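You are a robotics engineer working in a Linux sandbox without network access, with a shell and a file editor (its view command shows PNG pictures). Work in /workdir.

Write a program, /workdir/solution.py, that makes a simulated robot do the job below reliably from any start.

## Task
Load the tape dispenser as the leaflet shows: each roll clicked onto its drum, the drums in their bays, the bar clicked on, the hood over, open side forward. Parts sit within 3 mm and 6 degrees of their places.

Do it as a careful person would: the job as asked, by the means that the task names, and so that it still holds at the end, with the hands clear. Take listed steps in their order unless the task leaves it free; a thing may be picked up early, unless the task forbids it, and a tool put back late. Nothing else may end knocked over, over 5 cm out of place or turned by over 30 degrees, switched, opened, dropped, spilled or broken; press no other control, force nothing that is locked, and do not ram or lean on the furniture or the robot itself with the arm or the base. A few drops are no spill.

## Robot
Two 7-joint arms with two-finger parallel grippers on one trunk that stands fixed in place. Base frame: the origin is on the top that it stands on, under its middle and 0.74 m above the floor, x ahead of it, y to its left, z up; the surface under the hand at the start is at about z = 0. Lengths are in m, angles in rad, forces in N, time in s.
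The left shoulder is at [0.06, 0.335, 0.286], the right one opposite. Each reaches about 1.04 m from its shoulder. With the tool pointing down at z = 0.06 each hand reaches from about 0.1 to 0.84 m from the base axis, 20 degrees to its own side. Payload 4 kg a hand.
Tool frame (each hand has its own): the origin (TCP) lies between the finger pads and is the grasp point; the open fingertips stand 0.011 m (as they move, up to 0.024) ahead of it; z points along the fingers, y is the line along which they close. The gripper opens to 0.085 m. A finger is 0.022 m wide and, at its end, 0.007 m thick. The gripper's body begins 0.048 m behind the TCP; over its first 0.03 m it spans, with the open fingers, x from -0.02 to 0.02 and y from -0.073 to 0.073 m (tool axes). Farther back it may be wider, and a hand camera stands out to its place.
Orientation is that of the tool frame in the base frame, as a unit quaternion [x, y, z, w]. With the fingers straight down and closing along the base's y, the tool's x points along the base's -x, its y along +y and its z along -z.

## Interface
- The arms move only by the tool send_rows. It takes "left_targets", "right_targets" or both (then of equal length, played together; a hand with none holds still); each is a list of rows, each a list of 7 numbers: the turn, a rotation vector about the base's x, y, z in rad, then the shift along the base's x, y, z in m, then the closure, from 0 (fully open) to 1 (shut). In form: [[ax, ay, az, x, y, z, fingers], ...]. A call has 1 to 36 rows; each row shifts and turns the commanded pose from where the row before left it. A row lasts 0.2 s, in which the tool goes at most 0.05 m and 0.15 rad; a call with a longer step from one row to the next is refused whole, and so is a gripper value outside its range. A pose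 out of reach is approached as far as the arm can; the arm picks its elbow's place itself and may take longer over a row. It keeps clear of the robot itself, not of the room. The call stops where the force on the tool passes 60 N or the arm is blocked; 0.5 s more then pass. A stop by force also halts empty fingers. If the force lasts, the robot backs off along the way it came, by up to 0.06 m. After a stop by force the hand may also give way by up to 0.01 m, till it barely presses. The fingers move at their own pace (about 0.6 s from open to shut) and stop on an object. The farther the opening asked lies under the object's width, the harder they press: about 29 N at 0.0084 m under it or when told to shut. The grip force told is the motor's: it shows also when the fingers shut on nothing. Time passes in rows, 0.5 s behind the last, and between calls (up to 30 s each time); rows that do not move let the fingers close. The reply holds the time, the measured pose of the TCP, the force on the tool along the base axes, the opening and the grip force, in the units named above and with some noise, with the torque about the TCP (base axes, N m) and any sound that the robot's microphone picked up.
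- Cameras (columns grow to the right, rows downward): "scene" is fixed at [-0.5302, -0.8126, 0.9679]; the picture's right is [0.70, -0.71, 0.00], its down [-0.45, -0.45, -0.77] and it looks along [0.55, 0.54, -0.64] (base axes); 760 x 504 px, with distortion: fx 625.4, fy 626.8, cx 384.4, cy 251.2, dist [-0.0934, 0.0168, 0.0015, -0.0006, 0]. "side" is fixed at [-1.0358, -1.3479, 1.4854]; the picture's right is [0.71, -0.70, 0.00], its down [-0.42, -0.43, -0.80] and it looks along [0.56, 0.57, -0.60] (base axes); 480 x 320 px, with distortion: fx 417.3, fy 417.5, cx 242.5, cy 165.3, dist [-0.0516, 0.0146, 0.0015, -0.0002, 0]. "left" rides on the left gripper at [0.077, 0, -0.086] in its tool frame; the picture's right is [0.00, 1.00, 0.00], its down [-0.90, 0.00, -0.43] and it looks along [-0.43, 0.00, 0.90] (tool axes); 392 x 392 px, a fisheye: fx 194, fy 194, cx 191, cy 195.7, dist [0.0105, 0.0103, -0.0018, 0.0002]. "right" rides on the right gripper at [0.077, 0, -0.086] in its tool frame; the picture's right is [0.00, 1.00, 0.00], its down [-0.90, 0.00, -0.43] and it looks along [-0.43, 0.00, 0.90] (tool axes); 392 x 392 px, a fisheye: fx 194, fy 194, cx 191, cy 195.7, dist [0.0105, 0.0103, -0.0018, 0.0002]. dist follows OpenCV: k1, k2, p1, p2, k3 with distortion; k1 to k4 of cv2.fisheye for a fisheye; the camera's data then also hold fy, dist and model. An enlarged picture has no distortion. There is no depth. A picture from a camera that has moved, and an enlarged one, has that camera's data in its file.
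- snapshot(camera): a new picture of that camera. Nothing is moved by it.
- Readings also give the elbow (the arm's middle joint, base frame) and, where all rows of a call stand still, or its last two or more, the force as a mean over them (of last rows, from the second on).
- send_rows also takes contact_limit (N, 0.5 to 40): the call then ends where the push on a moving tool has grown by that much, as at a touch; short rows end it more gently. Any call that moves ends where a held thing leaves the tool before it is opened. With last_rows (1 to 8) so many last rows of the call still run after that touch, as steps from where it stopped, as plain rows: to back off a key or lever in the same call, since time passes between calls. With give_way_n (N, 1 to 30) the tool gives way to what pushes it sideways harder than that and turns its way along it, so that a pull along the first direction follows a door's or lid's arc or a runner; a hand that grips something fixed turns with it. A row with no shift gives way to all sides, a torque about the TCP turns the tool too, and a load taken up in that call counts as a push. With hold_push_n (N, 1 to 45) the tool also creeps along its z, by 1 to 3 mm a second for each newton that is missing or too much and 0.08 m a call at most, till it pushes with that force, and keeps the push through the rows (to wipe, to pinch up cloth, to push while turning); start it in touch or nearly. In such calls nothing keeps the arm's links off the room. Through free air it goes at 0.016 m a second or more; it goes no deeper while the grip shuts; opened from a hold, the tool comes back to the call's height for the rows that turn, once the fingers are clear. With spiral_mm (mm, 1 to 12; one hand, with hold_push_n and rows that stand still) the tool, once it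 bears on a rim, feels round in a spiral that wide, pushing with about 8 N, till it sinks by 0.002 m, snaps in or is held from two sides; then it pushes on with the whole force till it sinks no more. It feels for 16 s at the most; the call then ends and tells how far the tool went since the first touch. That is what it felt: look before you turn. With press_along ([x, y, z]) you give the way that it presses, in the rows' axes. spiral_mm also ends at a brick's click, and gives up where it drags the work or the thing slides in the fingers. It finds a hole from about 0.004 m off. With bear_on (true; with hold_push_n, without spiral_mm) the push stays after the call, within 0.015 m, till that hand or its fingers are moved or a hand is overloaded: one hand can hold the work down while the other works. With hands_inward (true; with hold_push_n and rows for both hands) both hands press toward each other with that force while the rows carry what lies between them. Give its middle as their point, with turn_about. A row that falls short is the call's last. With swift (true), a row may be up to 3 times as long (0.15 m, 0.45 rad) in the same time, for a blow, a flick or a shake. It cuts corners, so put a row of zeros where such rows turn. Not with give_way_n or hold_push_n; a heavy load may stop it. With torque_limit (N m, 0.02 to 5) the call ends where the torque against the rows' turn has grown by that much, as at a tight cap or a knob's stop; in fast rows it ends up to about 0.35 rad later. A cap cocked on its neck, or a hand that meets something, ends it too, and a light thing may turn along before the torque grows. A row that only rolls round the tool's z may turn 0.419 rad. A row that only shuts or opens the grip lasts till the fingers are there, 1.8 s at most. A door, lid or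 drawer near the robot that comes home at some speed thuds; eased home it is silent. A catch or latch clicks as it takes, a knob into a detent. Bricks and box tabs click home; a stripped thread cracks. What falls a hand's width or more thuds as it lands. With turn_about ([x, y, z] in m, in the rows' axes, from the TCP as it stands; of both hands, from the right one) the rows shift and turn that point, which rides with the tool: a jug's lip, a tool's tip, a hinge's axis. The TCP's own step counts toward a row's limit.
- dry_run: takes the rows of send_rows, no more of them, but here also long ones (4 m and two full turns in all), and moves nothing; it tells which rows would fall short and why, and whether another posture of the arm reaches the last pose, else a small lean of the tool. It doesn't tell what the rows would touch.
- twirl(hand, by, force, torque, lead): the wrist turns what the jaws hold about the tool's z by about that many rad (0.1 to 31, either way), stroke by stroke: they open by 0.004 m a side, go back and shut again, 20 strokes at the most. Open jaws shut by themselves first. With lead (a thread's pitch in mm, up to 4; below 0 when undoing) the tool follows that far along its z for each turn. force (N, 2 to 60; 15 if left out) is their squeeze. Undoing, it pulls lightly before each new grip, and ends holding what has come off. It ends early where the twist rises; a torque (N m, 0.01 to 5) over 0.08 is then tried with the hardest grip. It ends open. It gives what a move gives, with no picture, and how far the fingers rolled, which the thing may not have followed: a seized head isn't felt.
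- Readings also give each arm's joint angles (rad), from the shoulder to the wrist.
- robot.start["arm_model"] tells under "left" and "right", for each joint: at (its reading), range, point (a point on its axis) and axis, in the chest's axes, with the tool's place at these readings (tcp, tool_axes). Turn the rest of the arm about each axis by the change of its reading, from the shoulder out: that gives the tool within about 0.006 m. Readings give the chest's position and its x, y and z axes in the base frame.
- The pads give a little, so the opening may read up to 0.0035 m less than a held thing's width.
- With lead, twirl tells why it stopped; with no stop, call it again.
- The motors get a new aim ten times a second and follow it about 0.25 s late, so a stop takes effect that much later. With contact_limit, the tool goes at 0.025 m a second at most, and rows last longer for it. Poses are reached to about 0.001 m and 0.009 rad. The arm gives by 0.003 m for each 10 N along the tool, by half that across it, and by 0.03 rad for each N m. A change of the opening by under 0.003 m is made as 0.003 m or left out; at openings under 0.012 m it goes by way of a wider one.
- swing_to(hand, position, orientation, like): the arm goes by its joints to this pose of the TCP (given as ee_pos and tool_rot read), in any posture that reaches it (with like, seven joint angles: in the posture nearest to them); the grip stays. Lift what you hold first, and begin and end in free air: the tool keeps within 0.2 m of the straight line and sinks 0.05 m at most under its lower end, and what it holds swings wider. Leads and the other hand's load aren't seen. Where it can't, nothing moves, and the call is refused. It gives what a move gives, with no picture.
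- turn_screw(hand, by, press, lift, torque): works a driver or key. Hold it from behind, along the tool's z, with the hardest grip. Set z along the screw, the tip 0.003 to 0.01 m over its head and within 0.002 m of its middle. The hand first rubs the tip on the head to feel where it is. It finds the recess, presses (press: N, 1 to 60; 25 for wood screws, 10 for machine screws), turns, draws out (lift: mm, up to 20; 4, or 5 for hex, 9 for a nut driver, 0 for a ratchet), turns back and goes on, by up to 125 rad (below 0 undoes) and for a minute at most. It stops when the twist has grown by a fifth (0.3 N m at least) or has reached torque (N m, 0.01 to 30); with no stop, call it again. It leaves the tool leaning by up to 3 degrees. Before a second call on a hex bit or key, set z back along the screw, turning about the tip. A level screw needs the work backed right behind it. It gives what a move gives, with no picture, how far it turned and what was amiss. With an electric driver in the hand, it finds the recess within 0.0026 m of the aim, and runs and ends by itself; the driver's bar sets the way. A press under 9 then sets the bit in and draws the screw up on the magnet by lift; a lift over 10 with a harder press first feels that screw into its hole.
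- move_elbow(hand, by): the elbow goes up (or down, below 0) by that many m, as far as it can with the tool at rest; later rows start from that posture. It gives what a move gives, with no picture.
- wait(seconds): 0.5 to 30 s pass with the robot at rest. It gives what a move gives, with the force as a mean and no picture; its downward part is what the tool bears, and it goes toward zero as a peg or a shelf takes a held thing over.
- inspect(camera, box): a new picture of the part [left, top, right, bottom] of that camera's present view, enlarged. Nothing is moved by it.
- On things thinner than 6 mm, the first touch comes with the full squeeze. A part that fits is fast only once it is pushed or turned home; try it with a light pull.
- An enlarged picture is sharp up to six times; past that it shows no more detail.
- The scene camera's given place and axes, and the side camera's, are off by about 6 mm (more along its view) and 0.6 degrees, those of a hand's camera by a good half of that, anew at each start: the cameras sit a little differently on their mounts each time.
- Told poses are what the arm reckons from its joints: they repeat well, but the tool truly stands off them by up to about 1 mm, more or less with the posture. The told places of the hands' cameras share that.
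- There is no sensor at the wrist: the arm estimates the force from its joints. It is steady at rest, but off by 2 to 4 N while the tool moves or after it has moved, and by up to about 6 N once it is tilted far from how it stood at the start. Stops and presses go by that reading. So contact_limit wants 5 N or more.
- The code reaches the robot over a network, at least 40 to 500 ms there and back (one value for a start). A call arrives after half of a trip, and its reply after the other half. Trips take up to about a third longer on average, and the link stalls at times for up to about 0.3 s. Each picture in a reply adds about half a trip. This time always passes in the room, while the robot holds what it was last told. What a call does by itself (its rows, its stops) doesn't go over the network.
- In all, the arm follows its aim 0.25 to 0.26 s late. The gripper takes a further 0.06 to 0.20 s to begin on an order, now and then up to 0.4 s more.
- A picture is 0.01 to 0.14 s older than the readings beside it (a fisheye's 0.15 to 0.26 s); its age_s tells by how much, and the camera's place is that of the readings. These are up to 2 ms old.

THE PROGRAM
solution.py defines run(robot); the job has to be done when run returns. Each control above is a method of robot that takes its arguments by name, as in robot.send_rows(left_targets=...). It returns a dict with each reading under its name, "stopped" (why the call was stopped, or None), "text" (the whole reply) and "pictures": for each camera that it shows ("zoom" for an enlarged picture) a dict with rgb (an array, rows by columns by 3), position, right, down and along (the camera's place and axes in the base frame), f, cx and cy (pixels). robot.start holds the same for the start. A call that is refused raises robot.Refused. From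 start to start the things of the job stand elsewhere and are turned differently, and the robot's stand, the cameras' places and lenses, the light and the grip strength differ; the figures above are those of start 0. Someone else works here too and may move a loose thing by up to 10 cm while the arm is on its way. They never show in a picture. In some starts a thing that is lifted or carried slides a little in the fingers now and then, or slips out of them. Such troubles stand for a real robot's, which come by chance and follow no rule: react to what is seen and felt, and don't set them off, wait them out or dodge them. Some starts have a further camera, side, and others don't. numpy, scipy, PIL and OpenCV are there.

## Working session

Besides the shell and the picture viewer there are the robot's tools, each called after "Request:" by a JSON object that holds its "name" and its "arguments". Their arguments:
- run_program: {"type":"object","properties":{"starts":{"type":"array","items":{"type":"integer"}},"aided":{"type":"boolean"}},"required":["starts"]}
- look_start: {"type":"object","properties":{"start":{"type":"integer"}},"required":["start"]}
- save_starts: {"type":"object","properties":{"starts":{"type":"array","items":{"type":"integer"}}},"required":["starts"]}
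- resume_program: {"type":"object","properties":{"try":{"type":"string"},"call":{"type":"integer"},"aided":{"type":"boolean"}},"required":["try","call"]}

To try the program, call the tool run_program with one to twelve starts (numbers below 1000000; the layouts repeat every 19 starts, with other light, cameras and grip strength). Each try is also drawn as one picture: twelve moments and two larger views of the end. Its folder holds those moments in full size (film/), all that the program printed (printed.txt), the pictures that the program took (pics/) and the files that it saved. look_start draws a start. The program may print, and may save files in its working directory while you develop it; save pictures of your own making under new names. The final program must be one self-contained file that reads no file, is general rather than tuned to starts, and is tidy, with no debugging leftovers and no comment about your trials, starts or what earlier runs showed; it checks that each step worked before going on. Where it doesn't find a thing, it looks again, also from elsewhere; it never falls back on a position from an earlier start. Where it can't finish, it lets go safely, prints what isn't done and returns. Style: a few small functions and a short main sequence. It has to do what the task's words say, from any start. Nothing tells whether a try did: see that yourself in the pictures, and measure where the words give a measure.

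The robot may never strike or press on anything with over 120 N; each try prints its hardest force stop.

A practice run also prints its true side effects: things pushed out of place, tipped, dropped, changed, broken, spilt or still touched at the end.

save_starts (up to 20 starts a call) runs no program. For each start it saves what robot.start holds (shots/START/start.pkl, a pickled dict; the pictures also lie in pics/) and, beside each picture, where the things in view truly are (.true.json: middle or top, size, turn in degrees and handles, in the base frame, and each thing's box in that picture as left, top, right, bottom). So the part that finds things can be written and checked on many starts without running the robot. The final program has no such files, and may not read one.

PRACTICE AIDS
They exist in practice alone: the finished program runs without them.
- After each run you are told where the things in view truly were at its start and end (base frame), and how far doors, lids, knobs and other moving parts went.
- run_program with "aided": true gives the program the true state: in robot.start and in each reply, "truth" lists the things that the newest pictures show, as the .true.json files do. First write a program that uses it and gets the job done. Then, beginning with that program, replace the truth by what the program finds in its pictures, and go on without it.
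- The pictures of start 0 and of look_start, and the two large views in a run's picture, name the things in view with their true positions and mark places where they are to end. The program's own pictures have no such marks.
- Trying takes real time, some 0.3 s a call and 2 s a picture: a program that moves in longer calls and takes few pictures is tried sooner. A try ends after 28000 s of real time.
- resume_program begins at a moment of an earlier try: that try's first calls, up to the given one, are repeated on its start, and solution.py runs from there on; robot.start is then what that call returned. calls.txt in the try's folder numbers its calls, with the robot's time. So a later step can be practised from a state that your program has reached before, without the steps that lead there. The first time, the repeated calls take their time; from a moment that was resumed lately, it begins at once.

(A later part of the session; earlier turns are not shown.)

Request:
{"name": "run_program", "arguments": {"starts": [156,157,158,159,160,161,167,168], "aided": true}}

```text
start 156: the program ran to its end; ended at 289 s after 142 calls; force stops 0; side effects: none; picture: runs/071_start156/film.png
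truly, at the start (base frame, m): bench tape dispenser middle [0.218, 0.027, 0.042], turned -173.0 degrees; yellow drum middle [0.417, 0.477, 0.023], turned -103.0 degrees; red drum middle [0.407, 0.097, 0.025], turned 72.0 degrees; blue drum middle [0.372, 0.278, 0.035], turned -103.0 degrees; clear dust hood middle [0.515, -0.193, 0.068], turned -6.0 degrees; narrow tape roll middle [0.21, 0.484, 0.006], turned 10.0 degrees; medium tape roll middle [0.188, 0.287, 0.012], turned -94.0 degrees; wide tape roll middle [0.156, -0.173, 0.018], turned -42.0 degrees; tape rest bar middle [0.297, -0.372, 0.006], turned -142.0 degrees; leaflet middle [0.6, 0.102, 0.133], turned -94.0 degrees; loading board middle [0.394, 0.378, 0.007], turned -103.0 degrees
truly, at the end (base frame, m): bench tape dispenser middle [0.218, 0.027, 0.042], turned -173.0 degrees; yellow drum middle [0.417, 0.477, 0.023], turned -103.0 degrees; red drum middle [0.407, 0.097, 0.025], turned 72.0 degrees; blue drum middle [0.372, 0.278, 0.035], turned -103.0 degrees; clear dust hood middle [0.515, -0.193, 0.068], turned -6.0 degrees; narrow tape roll middle [0.21, 0.484, 0.006], turned 10.0 degrees; medium tape roll middle [0.188, 0.287, 0.012], turned -94.0 degrees; wide tape roll middle [0.156, -0.173, 0.018], turned -42.0 degrees; tape rest bar middle [0.209, 0.096, 0.058], turned -173.0 degrees; loading board middle [0.394, 0.378, 0.007], turned -103.0 degrees; leaflet middle [0.6, 0.102, 0.133], turned -94.0 degrees
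troubles 0

start 157: the program ran to its end; ended at 407 s after 151 calls; force stops 0; side effects: none; picture: runs/071_start157/film.png
truly, at the start (base frame, m): bench tape dispenser middle [0.261, -0.228, 0.042], turned 11.0 degrees; yellow drum middle [0.409, 0.193, 0.023], turned -100.0 degrees; red drum middle [0.252, 0.114, 0.025], turned -168.0 degrees; blue drum middle [0.374, -0.008, 0.035], turned -100.0 degrees; clear dust hood middle [0.385, -0.472, 0.068], turned -59.0 degrees; narrow tape roll middle [0.128, 0.124, 0.006], turned 105.0 degrees; medium tape roll middle [0.144, -0.009, 0.012], turned -156.0 degrees; wide tape roll middle [0.084, -0.471, 0.018], turned 128.0 degrees; tape rest bar middle [0.219, -0.681, 0.006], turned 127.0 degrees; leaflet middle [0.605, -0.278, 0.133], turned -88.0 degrees; loading board middle [0.391, 0.092, 0.007], turned -100.0 degrees
truly, at the end (base frame, m): bench tape dispenser middle [0.261, -0.228, 0.042], turned 11.0 degrees; yellow drum middle [0.409, 0.193, 0.023], turned -100.0 degrees; red drum middle [0.252, 0.114, 0.025], turned -168.0 degrees; blue drum middle [0.374, -0.008, 0.035], turned -100.0 degrees; clear dust hood middle [0.385, -0.472, 0.068], turned -59.0 degrees; narrow tape roll middle [0.128, 0.124, 0.006], turned 105.0 degrees; medium tape roll middle [0.144, -0.009, 0.012], turned -156.0 degrees; wide tape roll middle [0.084, -0.471, 0.018], turned 128.0 degrees; tape rest bar middle [0.236, -0.332, 0.006], turned -171.0 degrees; leaflet middle [0.605, -0.278, 0.133], turned -88.0 degrees; loading board middle [0.391, 0.092, 0.007], turned -100.0 degrees
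EXC RuntimeError('too many troubles')
troubles 25

start 158: the program ran to its end; ended at 620 s after 186 calls; force stops 0; side effects: none; picture: runs/071_start158/film.png
truly, at the start (base frame, m): bench tape dispenser middle [0.268, -0.247, 0.042], turned 3.0 degrees; yellow drum middle [0.305, 0.142, 0.023], turned -90.0 degrees; red drum middle [0.501, 0.05, 0.025], turned 175.0 degrees; blue drum middle [0.305, -0.062, 0.035], turned -90.0 degrees; clear dust hood middle [0.299, -0.52, 0.068], turned -88.0 degrees; narrow tape roll middle [0.071, 0.208, 0.006], turned 2.0 degrees; medium tape roll middle [-0.003, -0.153, 0.012], turned -110.0 degrees; wide tape roll middle [0.105, -0.45, 0.018], turned -68.0 degrees; tape rest bar middle [0.111, -0.627, 0.006], turned -116.0 degrees; leaflet middle [0.528, -0.241, 0.133], turned -85.0 degrees; loading board middle [0.305, 0.04, 0.007], turned -90.0 degrees; sealed tape carton middle [0.56, 0.28, 0.055], turned -84.0 degrees
truly, at the end (base frame, m): bench tape dispenser middle [0.268, -0.247, 0.042], turned 3.0 degrees; yellow drum middle [0.305, 0.142, 0.023], turned -90.0 degrees; red drum middle [0.501, 0.05, 0.025], turned 175.0 degrees; blue drum middle [0.305, -0.062, 0.035], turned -90.0 degrees; clear dust hood middle [0.299, -0.52, 0.068], turned -88.0 degrees; narrow tape roll middle [0.071, 0.208, 0.006], turned 2.0 degrees; medium tape roll middle [-0.003, -0.153, 0.012], turned -110.0 degrees; wide tape roll middle [0.105, -0.45, 0.018], turned -68.0 degrees; tape rest bar middle [0.218, -0.348, 0.006], turned 4.0 degrees; loading board middle [0.305, 0.04, 0.007], turned -90.0 degrees; leaflet middle [0.528, -0.241, 0.133], turned -85.0 degrees
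EXC RuntimeError('too many troubles')
troubles 25

start 159: the program ran to its end; ended at 315 s after 148 calls; force stops 0; side effects: none; picture: runs/071_start159/film.png
truly, at the start (base frame, m): bench tape dispenser middle [0.503, 0.004, 0.042], turned 176.0 degrees; yellow drum middle [0.895, -0.035, 0.023], turned 172.0 degrees; red drum middle [0.783, -0.283, 0.025], turned -163.0 degrees; blue drum middle [0.612, 0.19, 0.031], turned -158.0 degrees; clear dust hood middle [0.181, 0.148, 0.068], turned 117.0 degrees; narrow tape roll middle [0.924, 0.185, 0.006], turned 50.0 degrees; medium tape roll middle [0.736, 0.251, 0.012], turned 100.0 degrees; wide tape roll middle [0.011, 0.123, 0.018], turned -154.0 degrees; tape rest bar middle [0.319, 0.084, 0.006], turned -104.0 degrees; leaflet middle [0.459, -0.248, 0.133], turned -173.0 degrees
truly, at the end (base frame, m): bench tape dispenser middle [0.503, 0.004, 0.042], turned 176.0 degrees; yellow drum middle [0.895, -0.035, 0.023], turned 172.0 degrees; red drum middle [0.783, -0.283, 0.025], turned -163.0 degrees; blue drum middle [0.612, 0.19, 0.031], turned -158.0 degrees; clear dust hood middle [0.181, 0.148, 0.068], turned 117.0 degrees; narrow tape roll middle [0.924, 0.185, 0.006], turned 50.0 degrees; medium tape roll middle [0.736, 0.251, 0.012], turned 100.0 degrees; wide tape roll middle [0.011, 0.123, 0.018], turned -154.0 degrees; tape rest bar middle [0.508, 0.074, 0.058], turned 176.0 degrees; leaflet middle [0.459, -0.248, 0.133], turned -173.0 degrees; loading board middle [0.794, -0.021, 0.007], turned 172.0 degrees
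troubles 0

start 160: the program ran to its end; ended at 393 s after 196 calls; force stops 0; side effects: none; picture: runs/071_start160/film.png
truly, at the start (base frame, m): bench tape dispenser middle [0.321, -0.28, 0.042], turned 176.0 degrees; yellow drum middle [0.396, 0.127, 0.023], turned -90.0 degrees; red drum middle [0.397, 0.025, 0.029], turned -90.0 degrees; blue drum middle [0.397, -0.077, 0.035], turned -90.0 degrees; clear dust hood middle [0.369, -0.561, 0.068], turned -5.0 degrees; narrow tape roll middle [0.121, 0.1, 0.006], turned -51.0 degrees; medium tape roll middle [0.238, -0.073, 0.012], turned 120.0 degrees; wide tape roll middle [0.157, -0.468, 0.018], turned 29.0 degrees; tape rest bar middle [0.172, -0.734, 0.006], turned -130.0 degrees; leaflet middle [0.599, -0.306, 0.133], turned -89.0 degrees; loading board middle [0.397, 0.025, 0.007], turned -90.0 degrees
truly, at the end (base frame, m): bench tape dispenser middle [0.321, -0.28, 0.042], turned 176.0 degrees; yellow drum middle [0.396, 0.127, 0.023], turned -90.0 degrees; red drum middle [0.397, 0.025, 0.029], turned -90.0 degrees; blue drum middle [0.397, -0.077, 0.035], turned -90.0 degrees; clear dust hood middle [0.369, -0.561, 0.068], turned -5.0 degrees; narrow tape roll middle [0.121, 0.1, 0.006], turned -51.0 degrees; medium tape roll middle [0.238, -0.073, 0.012], turned 120.0 degrees; wide tape roll middle [0.157, -0.468, 0.018], turned 29.0 degrees; tape rest bar middle [0.326, -0.21, 0.058], turned 176.0 degrees; leaflet middle [0.599, -0.306, 0.133], turned -89.0 degrees; loading board middle [0.397, 0.025, 0.007], turned -90.0 degrees
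troubles 1

start 161: the program ran to its end; ended at 714 s after 222 calls; force stops 0; side effects: none; picture: runs/071_start161/film.png
truly, at the start (base frame, m): bench tape dispenser middle [0.355, 0.132, 0.042], turned 179.0 degrees; yellow drum middle [0.355, 0.492, 0.023], turned -90.0 degrees; red drum middle [0.523, 0.401, 0.025], turned -57.0 degrees; blue drum middle [0.246, 0.343, 0.031], turned -116.0 degrees; clear dust hood middle [0.351, -0.086, 0.068], turned -91.0 degrees; narrow tape roll middle [0.128, 0.521, 0.006], turned -116.0 degrees; medium tape roll middle [0.094, 0.168, 0.012], turned 132.0 degrees; wide tape roll middle [0.126, -0.036, 0.018], turned 99.0 degrees; tape rest bar middle [0.253, -0.294, 0.006], turned -48.0 degrees; loading board middle [0.355, 0.39, 0.007], turned -90.0 degrees; leaflet middle [0.598, 0.071, 0.133], turned -90.0 degrees
truly, at the end (base frame, m): bench tape dispenser middle [0.355, 0.132, 0.042], turned 179.0 degrees; yellow drum middle [0.355, 0.492, 0.023], turned -90.0 degrees; red drum middle [0.523, 0.401, 0.025], turned -57.0 degrees; blue drum middle [0.246, 0.343, 0.031], turned -116.0 degrees; clear dust hood middle [0.351, -0.086, 0.068], turned -91.0 degrees; narrow tape roll middle [0.128, 0.521, 0.006], turned -116.0 degrees; medium tape roll middle [0.094, 0.168, 0.012], turned 132.0 degrees; wide tape roll middle [0.126, -0.036, 0.018], turned 99.0 degrees; tape rest bar middle [0.367, 0.231, 0.006], turned -1.0 degrees; loading board middle [0.355, 0.39, 0.007], turned -90.0 degrees; leaflet middle [0.598, 0.071, 0.133], turned -90.0 degrees; sealed tape carton middle [0.61, 0.63, 0.055], turned -84.0 degrees
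EXC RuntimeError('too many troubles')
troubles 25

start 167: the program ran to its end; ended at 405 s after 185 calls; force stops 0; side effects: none; picture: runs/071_start167/film.png
truly, at the start (base frame, m): bench tape dispenser middle [0.297, 0.162, 0.042], turned 130.0 degrees; yellow drum middle [0.445, 0.385, 0.019], turned -82.0 degrees; red drum middle [0.579, 0.287, 0.029], turned -138.0 degrees; blue drum middle [0.503, 0.219, 0.035], turned -138.0 degrees; clear dust hood middle [0.11, -0.069, 0.068], turned 49.0 degrees; narrow tape roll middle [0.468, 0.575, 0.006], turned -109.0 degrees; medium tape roll middle [0.291, 0.423, 0.012], turned 114.0 degrees; wide tape roll middle [0.039, 0.142, 0.018], turned 64.0 degrees; tape rest bar middle [0.023, -0.164, 0.006], turned 140.0 degrees; leaflet middle [0.4, -0.093, 0.133], turned -135.0 degrees; loading board middle [0.579, 0.287, 0.007], turned -138.0 degrees
truly, at the end (base frame, m): bench tape dispenser middle [0.297, 0.162, 0.042], turned 130.0 degrees; yellow drum middle [0.445, 0.385, 0.019], turned -82.0 degrees; red drum middle [0.579, 0.287, 0.029], turned -138.0 degrees; blue drum middle [0.503, 0.219, 0.035], turned -138.0 degrees; clear dust hood middle [0.146, -0.032, 0.068], turned 45.0 degrees; narrow tape roll middle [0.468, 0.575, 0.006], turned -109.0 degrees; medium tape roll middle [0.291, 0.423, 0.012], turned 114.0 degrees; wide tape roll middle [0.039, 0.142, 0.018], turned 64.0 degrees; tape rest bar middle [0.351, 0.207, 0.058], turned -50.0 degrees; loading board middle [0.579, 0.287, 0.007], turned -138.0 degrees; leaflet middle [0.4, -0.093, 0.133], turned -135.0 degrees
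troubles 0

start 168: the program ran to its end; ended at 349 s after 166 calls; force stops 0; side effects: none; picture: runs/071_start168/film.png
truly, at the start (base frame, m): bench tape dispenser middle [0.298, -0.282, 0.042], turned 28.0 degrees; yellow drum middle [0.35, 0.165, 0.023], turned -89.0 degrees; red drum middle [0.351, 0.063, 0.029], turned -89.0 degrees; blue drum middle [0.478, 0.052, 0.031], turned -55.0 degrees; clear dust hood middle [0.351, -0.492, 0.068], turned -8.0 degrees; narrow tape roll middle [0.187, 0.093, 0.006], turned -23.0 degrees; medium tape roll middle [0.181, -0.043, 0.012], turned -176.0 degrees; wide tape roll middle [0.155, -0.557, 0.018], turned 163.0 degrees; tape rest bar middle [0.32, -0.741, 0.006], turned -112.0 degrees; loading board middle [0.351, 0.063, 0.007], turned -89.0 degrees; leaflet middle [0.594, -0.228, 0.133], turned -86.0 degrees
truly, at the end (base frame, m): bench tape dispenser middle [0.298, -0.282, 0.042], turned 28.0 degrees; yellow drum middle [0.35, 0.165, 0.023], turned -89.0 degrees; red drum middle [0.351, 0.063, 0.029], turned -89.0 degrees; blue drum middle [0.478, 0.052, 0.031], turned -55.0 degrees; clear dust hood middle [0.442, -0.621, 0.068], turned 4.0 degrees; narrow tape roll middle [0.187, 0.093, 0.006], turned -23.0 degrees; medium tape roll middle [0.181, -0.043, 0.012], turned -176.0 degrees; wide tape roll middle [0.155, -0.557, 0.018], turned 163.0 degrees; tape rest bar middle [0.33, -0.344, 0.058], turned 28.0 degrees; leaflet middle [0.594, -0.228, 0.133], turned -86.0 degrees; loading board middle [0.351, 0.063, 0.007], turned -89.0 degrees
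troubles 0
```

```bash
cd /workdir; for s in 157 158 161; do echo == $s; grep -E 'push_clear|PRINT|DROP|MOVED' runs/071_start$s/log.txt | head -50; done
```

```text
== 157
  193.3 DROP bar -1 3.558614905230378
  196.2 push_clear [  9.09 -97.49   6.04]
  229.7  -> push_clear [-41.42 -97.06   5.38]
  229.7 push_clear [-44.91 -95.87   5.67]
  229.7 PRINT no way to get hold of the bar; trying again
  238.9 push_clear [-44.96 -96.2    5.67]
  238.9 PRINT no way to get hold of the bar; trying again
  238.9 push_clear [-44.94 -96.06   5.68]
  238.9 PRINT no way to get hold of the bar; trying again
  238.9 push_clear [-44.92 -96.1    5.65]
  238.9 PRINT no way to get hold of the bar; trying again
  238.9 push_clear [-45.07 -96.31   5.5 ]
  238.9 PRINT no way to get hold of the bar; trying again
  238.9 push_clear [-44.92 -96.08   5.64]
  238.9 PRINT no way to get hold of the bar; trying again
  238.9 push_clear [-44.96 -96.09   5.66]
  238.9 PRINT no way to get hold of the bar; trying again
  238.9 push_clear [-44.93 -96.1    5.68]
  238.9 PRINT no way to get hold of the bar; trying again
  238.9 push_clear [-44.93 -96.11   5.66]
  238.9 PRINT no way to get hold of the bar; trying again
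  238.9 push_clear [-45.03 -96.32   5.49]
  238.9 PRINT no way to get hold of the bar; trying again
  238.9 push_clear [-44.99 -96.1    5.61]
  238.9 PRINT no way to get hold of the bar; trying again
  238.9 PRINT the bar wouldn't go into its place; beginning the step anew
  238.9 push_clear [-45.07 -96.3    5.5 ]
  238.9 PRINT no way to get hold of the bar; trying again
  238.9 push_clear [-45.07 -96.31   5.51]
  238.9 PRINT no way to get hold of the bar; trying again
  238.9 push_clear [-44.95 -96.09   5.66]
  238.9 PRINT no way to get hold of the bar; trying again
  238.9 push_clear [-44.94 -96.1    5.66]
  238.9 PRINT no way to get hold of the bar; trying again
  238.9 push_clear [-45.07 -96.32   5.51]
  238.9 PRINT no way to get hold of the bar; trying again
  238.9 push_clear [-44.93 -96.1    5.66]
  238.9 PRINT no way to get hold of the bar; trying again
  238.9 push_clear [-45.   -96.11   5.64]
  238.9 PRINT no way to get hold of the bar; trying again
  238.9 push_clear [-45.12 -96.32   5.49]
  238.9 PRINT no way to get hold of the bar; trying again
  238.9 push_clear [-44.93 -96.13   5.66]
  238.9 PRINT no way to get hold of the bar; trying again
  238.9 push_clear [-44.94 -96.1    5.67]
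  238.9 PRINT no way to get hold of the bar; trying again
  238.9 push_clear [-45.03 -96.08   5.64]
  238.9 PRINT no way to get hold of the bar; trying again
  238.9 push_clear [-45.01 -96.11   5.64]
  238.9 PRINT no way to get hold of the bar; trying again
== 158
  253.7 DROP bar -1 1.462014307893613
  257.3 push_clear [ -0.24 -98.14   6.34]
  290.9  -> push_clear [-50.73 -99.08   6.51]
  290.9 push_clear [-54.82 -98.68   5.9 ]
  290.9 PRINT no way to get hold of the bar; trying again
  300.1 push_clear [-54.68 -98.58   5.58]
  300.1 PRINT no way to get hold of the bar; trying again
  316.7 push_clear [-54.69 -98.54   5.76]
  316.7 PRINT no way to get hold of the bar; trying again
  331.0 push_clear [-54.64 -98.63   5.88]
  331.0 PRINT no way to get hold of the bar; trying again
  347.0 push_clear [-54.57 -98.57   6.11]
  347.0 PRINT no way to get hold of the bar; trying again
  361.3 push_clear [-54.5  -98.71   6.26]
  361.3 PRINT no way to get hold of the bar; trying again
  377.4 push_clear [-54.21 -98.59   6.34]
  377.4 PRINT no way to get hold of the bar; trying again
  391.7 push_clear [-54.32 -98.56   6.36]
  391.7 PRINT no way to get hold of the bar; trying again
  407.3 push_clear [-54.42 -98.68   6.19]
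  407.3 PRINT no way to get hold of the bar; trying again
  421.2 push_clear [-54.5  -98.51   6.02]
  421.2 PRINT no way to get hold of the bar; trying again
  437.2 push_clear [-54.6  -98.52   6.19]
  437.2 PRINT no way to get hold of the bar; trying again
  437.2 PRINT the bar wouldn't go into its place; beginning the step anew
  451.5 push_clear [-54.52 -98.62   6.14]
  451.5 PRINT no way to get hold of the bar; trying again
  467.5 push_clear [-54.58 -98.56   6.37]
  467.5 PRINT no way to get hold of the bar; trying again
  481.4 push_clear [-54.54 -98.53   6.34]
  481.4 PRINT no way to get hold of the bar; trying again
  497.5 push_clear [-54.41 -98.63   6.24]
  497.5 PRINT no way to get hold of the bar; trying again
  511.7 push_clear [-54.47 -98.63   6.31]
  511.7 PRINT no way to get hold of the bar; trying again
  528.1 push_clear [-54.47 -98.65   6.23]
  528.1 PRINT no way to get hold of the bar; trying again
  542.2 push_clear [-54.65 -98.46   5.78]
  542.2 PRINT no way to get hold of the bar; trying again
  558.4 push_clear [-54.45 -98.63   6.11]
  558.4 PRINT no way to get hold of the bar; trying again
  572.6 push_clear [-54.46 -98.55   6.05]
  572.6 PRINT no way to get hold of the bar; trying again
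  588.7 push_clear [-54.55 -98.45   6.28]
  588.7 PRINT no way to get hold of the bar; trying again
  603.1 push_clear [-54.65 -98.32   6.04]
  603.1 PRINT no way to get hold of the bar; trying again
  619.1 push_clear [-54.3  -98.49   6.33]
  619.1 PRINT no way to get hold of the bar; trying again
== 161
  244.3 PRINT the bar isn't where it was
  333.4 DROP bar -1 5.967178550026179
  337.2 push_clear [ -8.58 -99.5    6.14]
  337.2 PRINT no way to get hold of the bar; trying again
  337.2 push_clear [ -8.61 -99.43   6.09]
  337.2 PRINT no way to get hold of the bar; trying again
  364.6 push_clear [ -8.44 -99.52   6.19]
  364.6 PRINT no way to get hold of the bar; trying again
  382.4 push_clear [ -8.97 -99.56   6.46]
  382.4 PRINT no way to get hold of the bar; trying again
  400.2 push_clear [ -8.69 -99.51   6.73]
  400.2 PRINT no way to get hold of the bar; trying again
  418.1 push_clear [ -8.78 -99.38   6.52]
  418.1 PRINT no way to get hold of the bar; trying again
  435.1 push_clear [ -8.84 -99.23   7.06]
  435.1 PRINT no way to get hold of the bar; trying again
  452.8 push_clear [ -8.82 -99.04   7.26]
  452.8 PRINT no way to get hold of the bar; trying again
  469.8 push_clear [ -8.77 -99.14   7.1 ]
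  469.8 PRINT no way to get hold of the bar; trying again
  486.6 push_clear [ -8.87 -99.12   7.21]
  486.6 PRINT no way to get hold of the bar; trying again
  503.5 push_clear [ -8.76 -99.19   6.83]
  503.5 PRINT no way to get hold of the bar; trying again
  521.0 push_clear [ -8.83 -99.06   7.03]
  521.0 PRINT no way to get hold of the bar; trying again
  521.0 PRINT the bar wouldn't go into its place; beginning the step anew
  538.5 push_clear [ -8.65 -99.07   6.95]
  538.5 PRINT no way to get hold of the bar; trying again
  555.8 push_clear [ -8.63 -99.03   7.1 ]
  555.8 PRINT no way to get hold of the bar; trying again
  573.1 push_clear [ -8.66 -99.15   7.  ]
  573.1 PRINT no way to get hold of the bar; trying again
  590.4 push_clear [ -8.83 -99.15   7.17]
  590.4 PRINT no way to get hold of the bar; trying again
  607.6 push_clear [ -8.93 -99.26   7.01]
  607.6 PRINT no way to get hold of the bar; trying again
  624.8 push_clear [ -8.68 -99.24   7.2 ]
  624.8 PRINT no way to get hold of the bar; trying again
  642.0 push_clear [ -8.66 -99.25   7.27]
  642.0 PRINT no way to get hold of the bar; trying again
  659.1 push_clear [ -8.78 -99.05   7.11]
  659.1 PRINT no way to get hold of the bar; trying again
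  676.6 push_clear [ -8.66 -99.05   6.99]
  676.6 PRINT no way to get hold of the bar; trying again
  695.0 push_clear [ -8.82 -98.94   6.94]
  695.0 PRINT no way to get hold of the bar; trying again
  713.2 push_clear [ -8.7  -98.94   7.24]
  713.2 PRINT no way to get hold of the bar; trying again
    return push_clear(bench, thing, goal)
```

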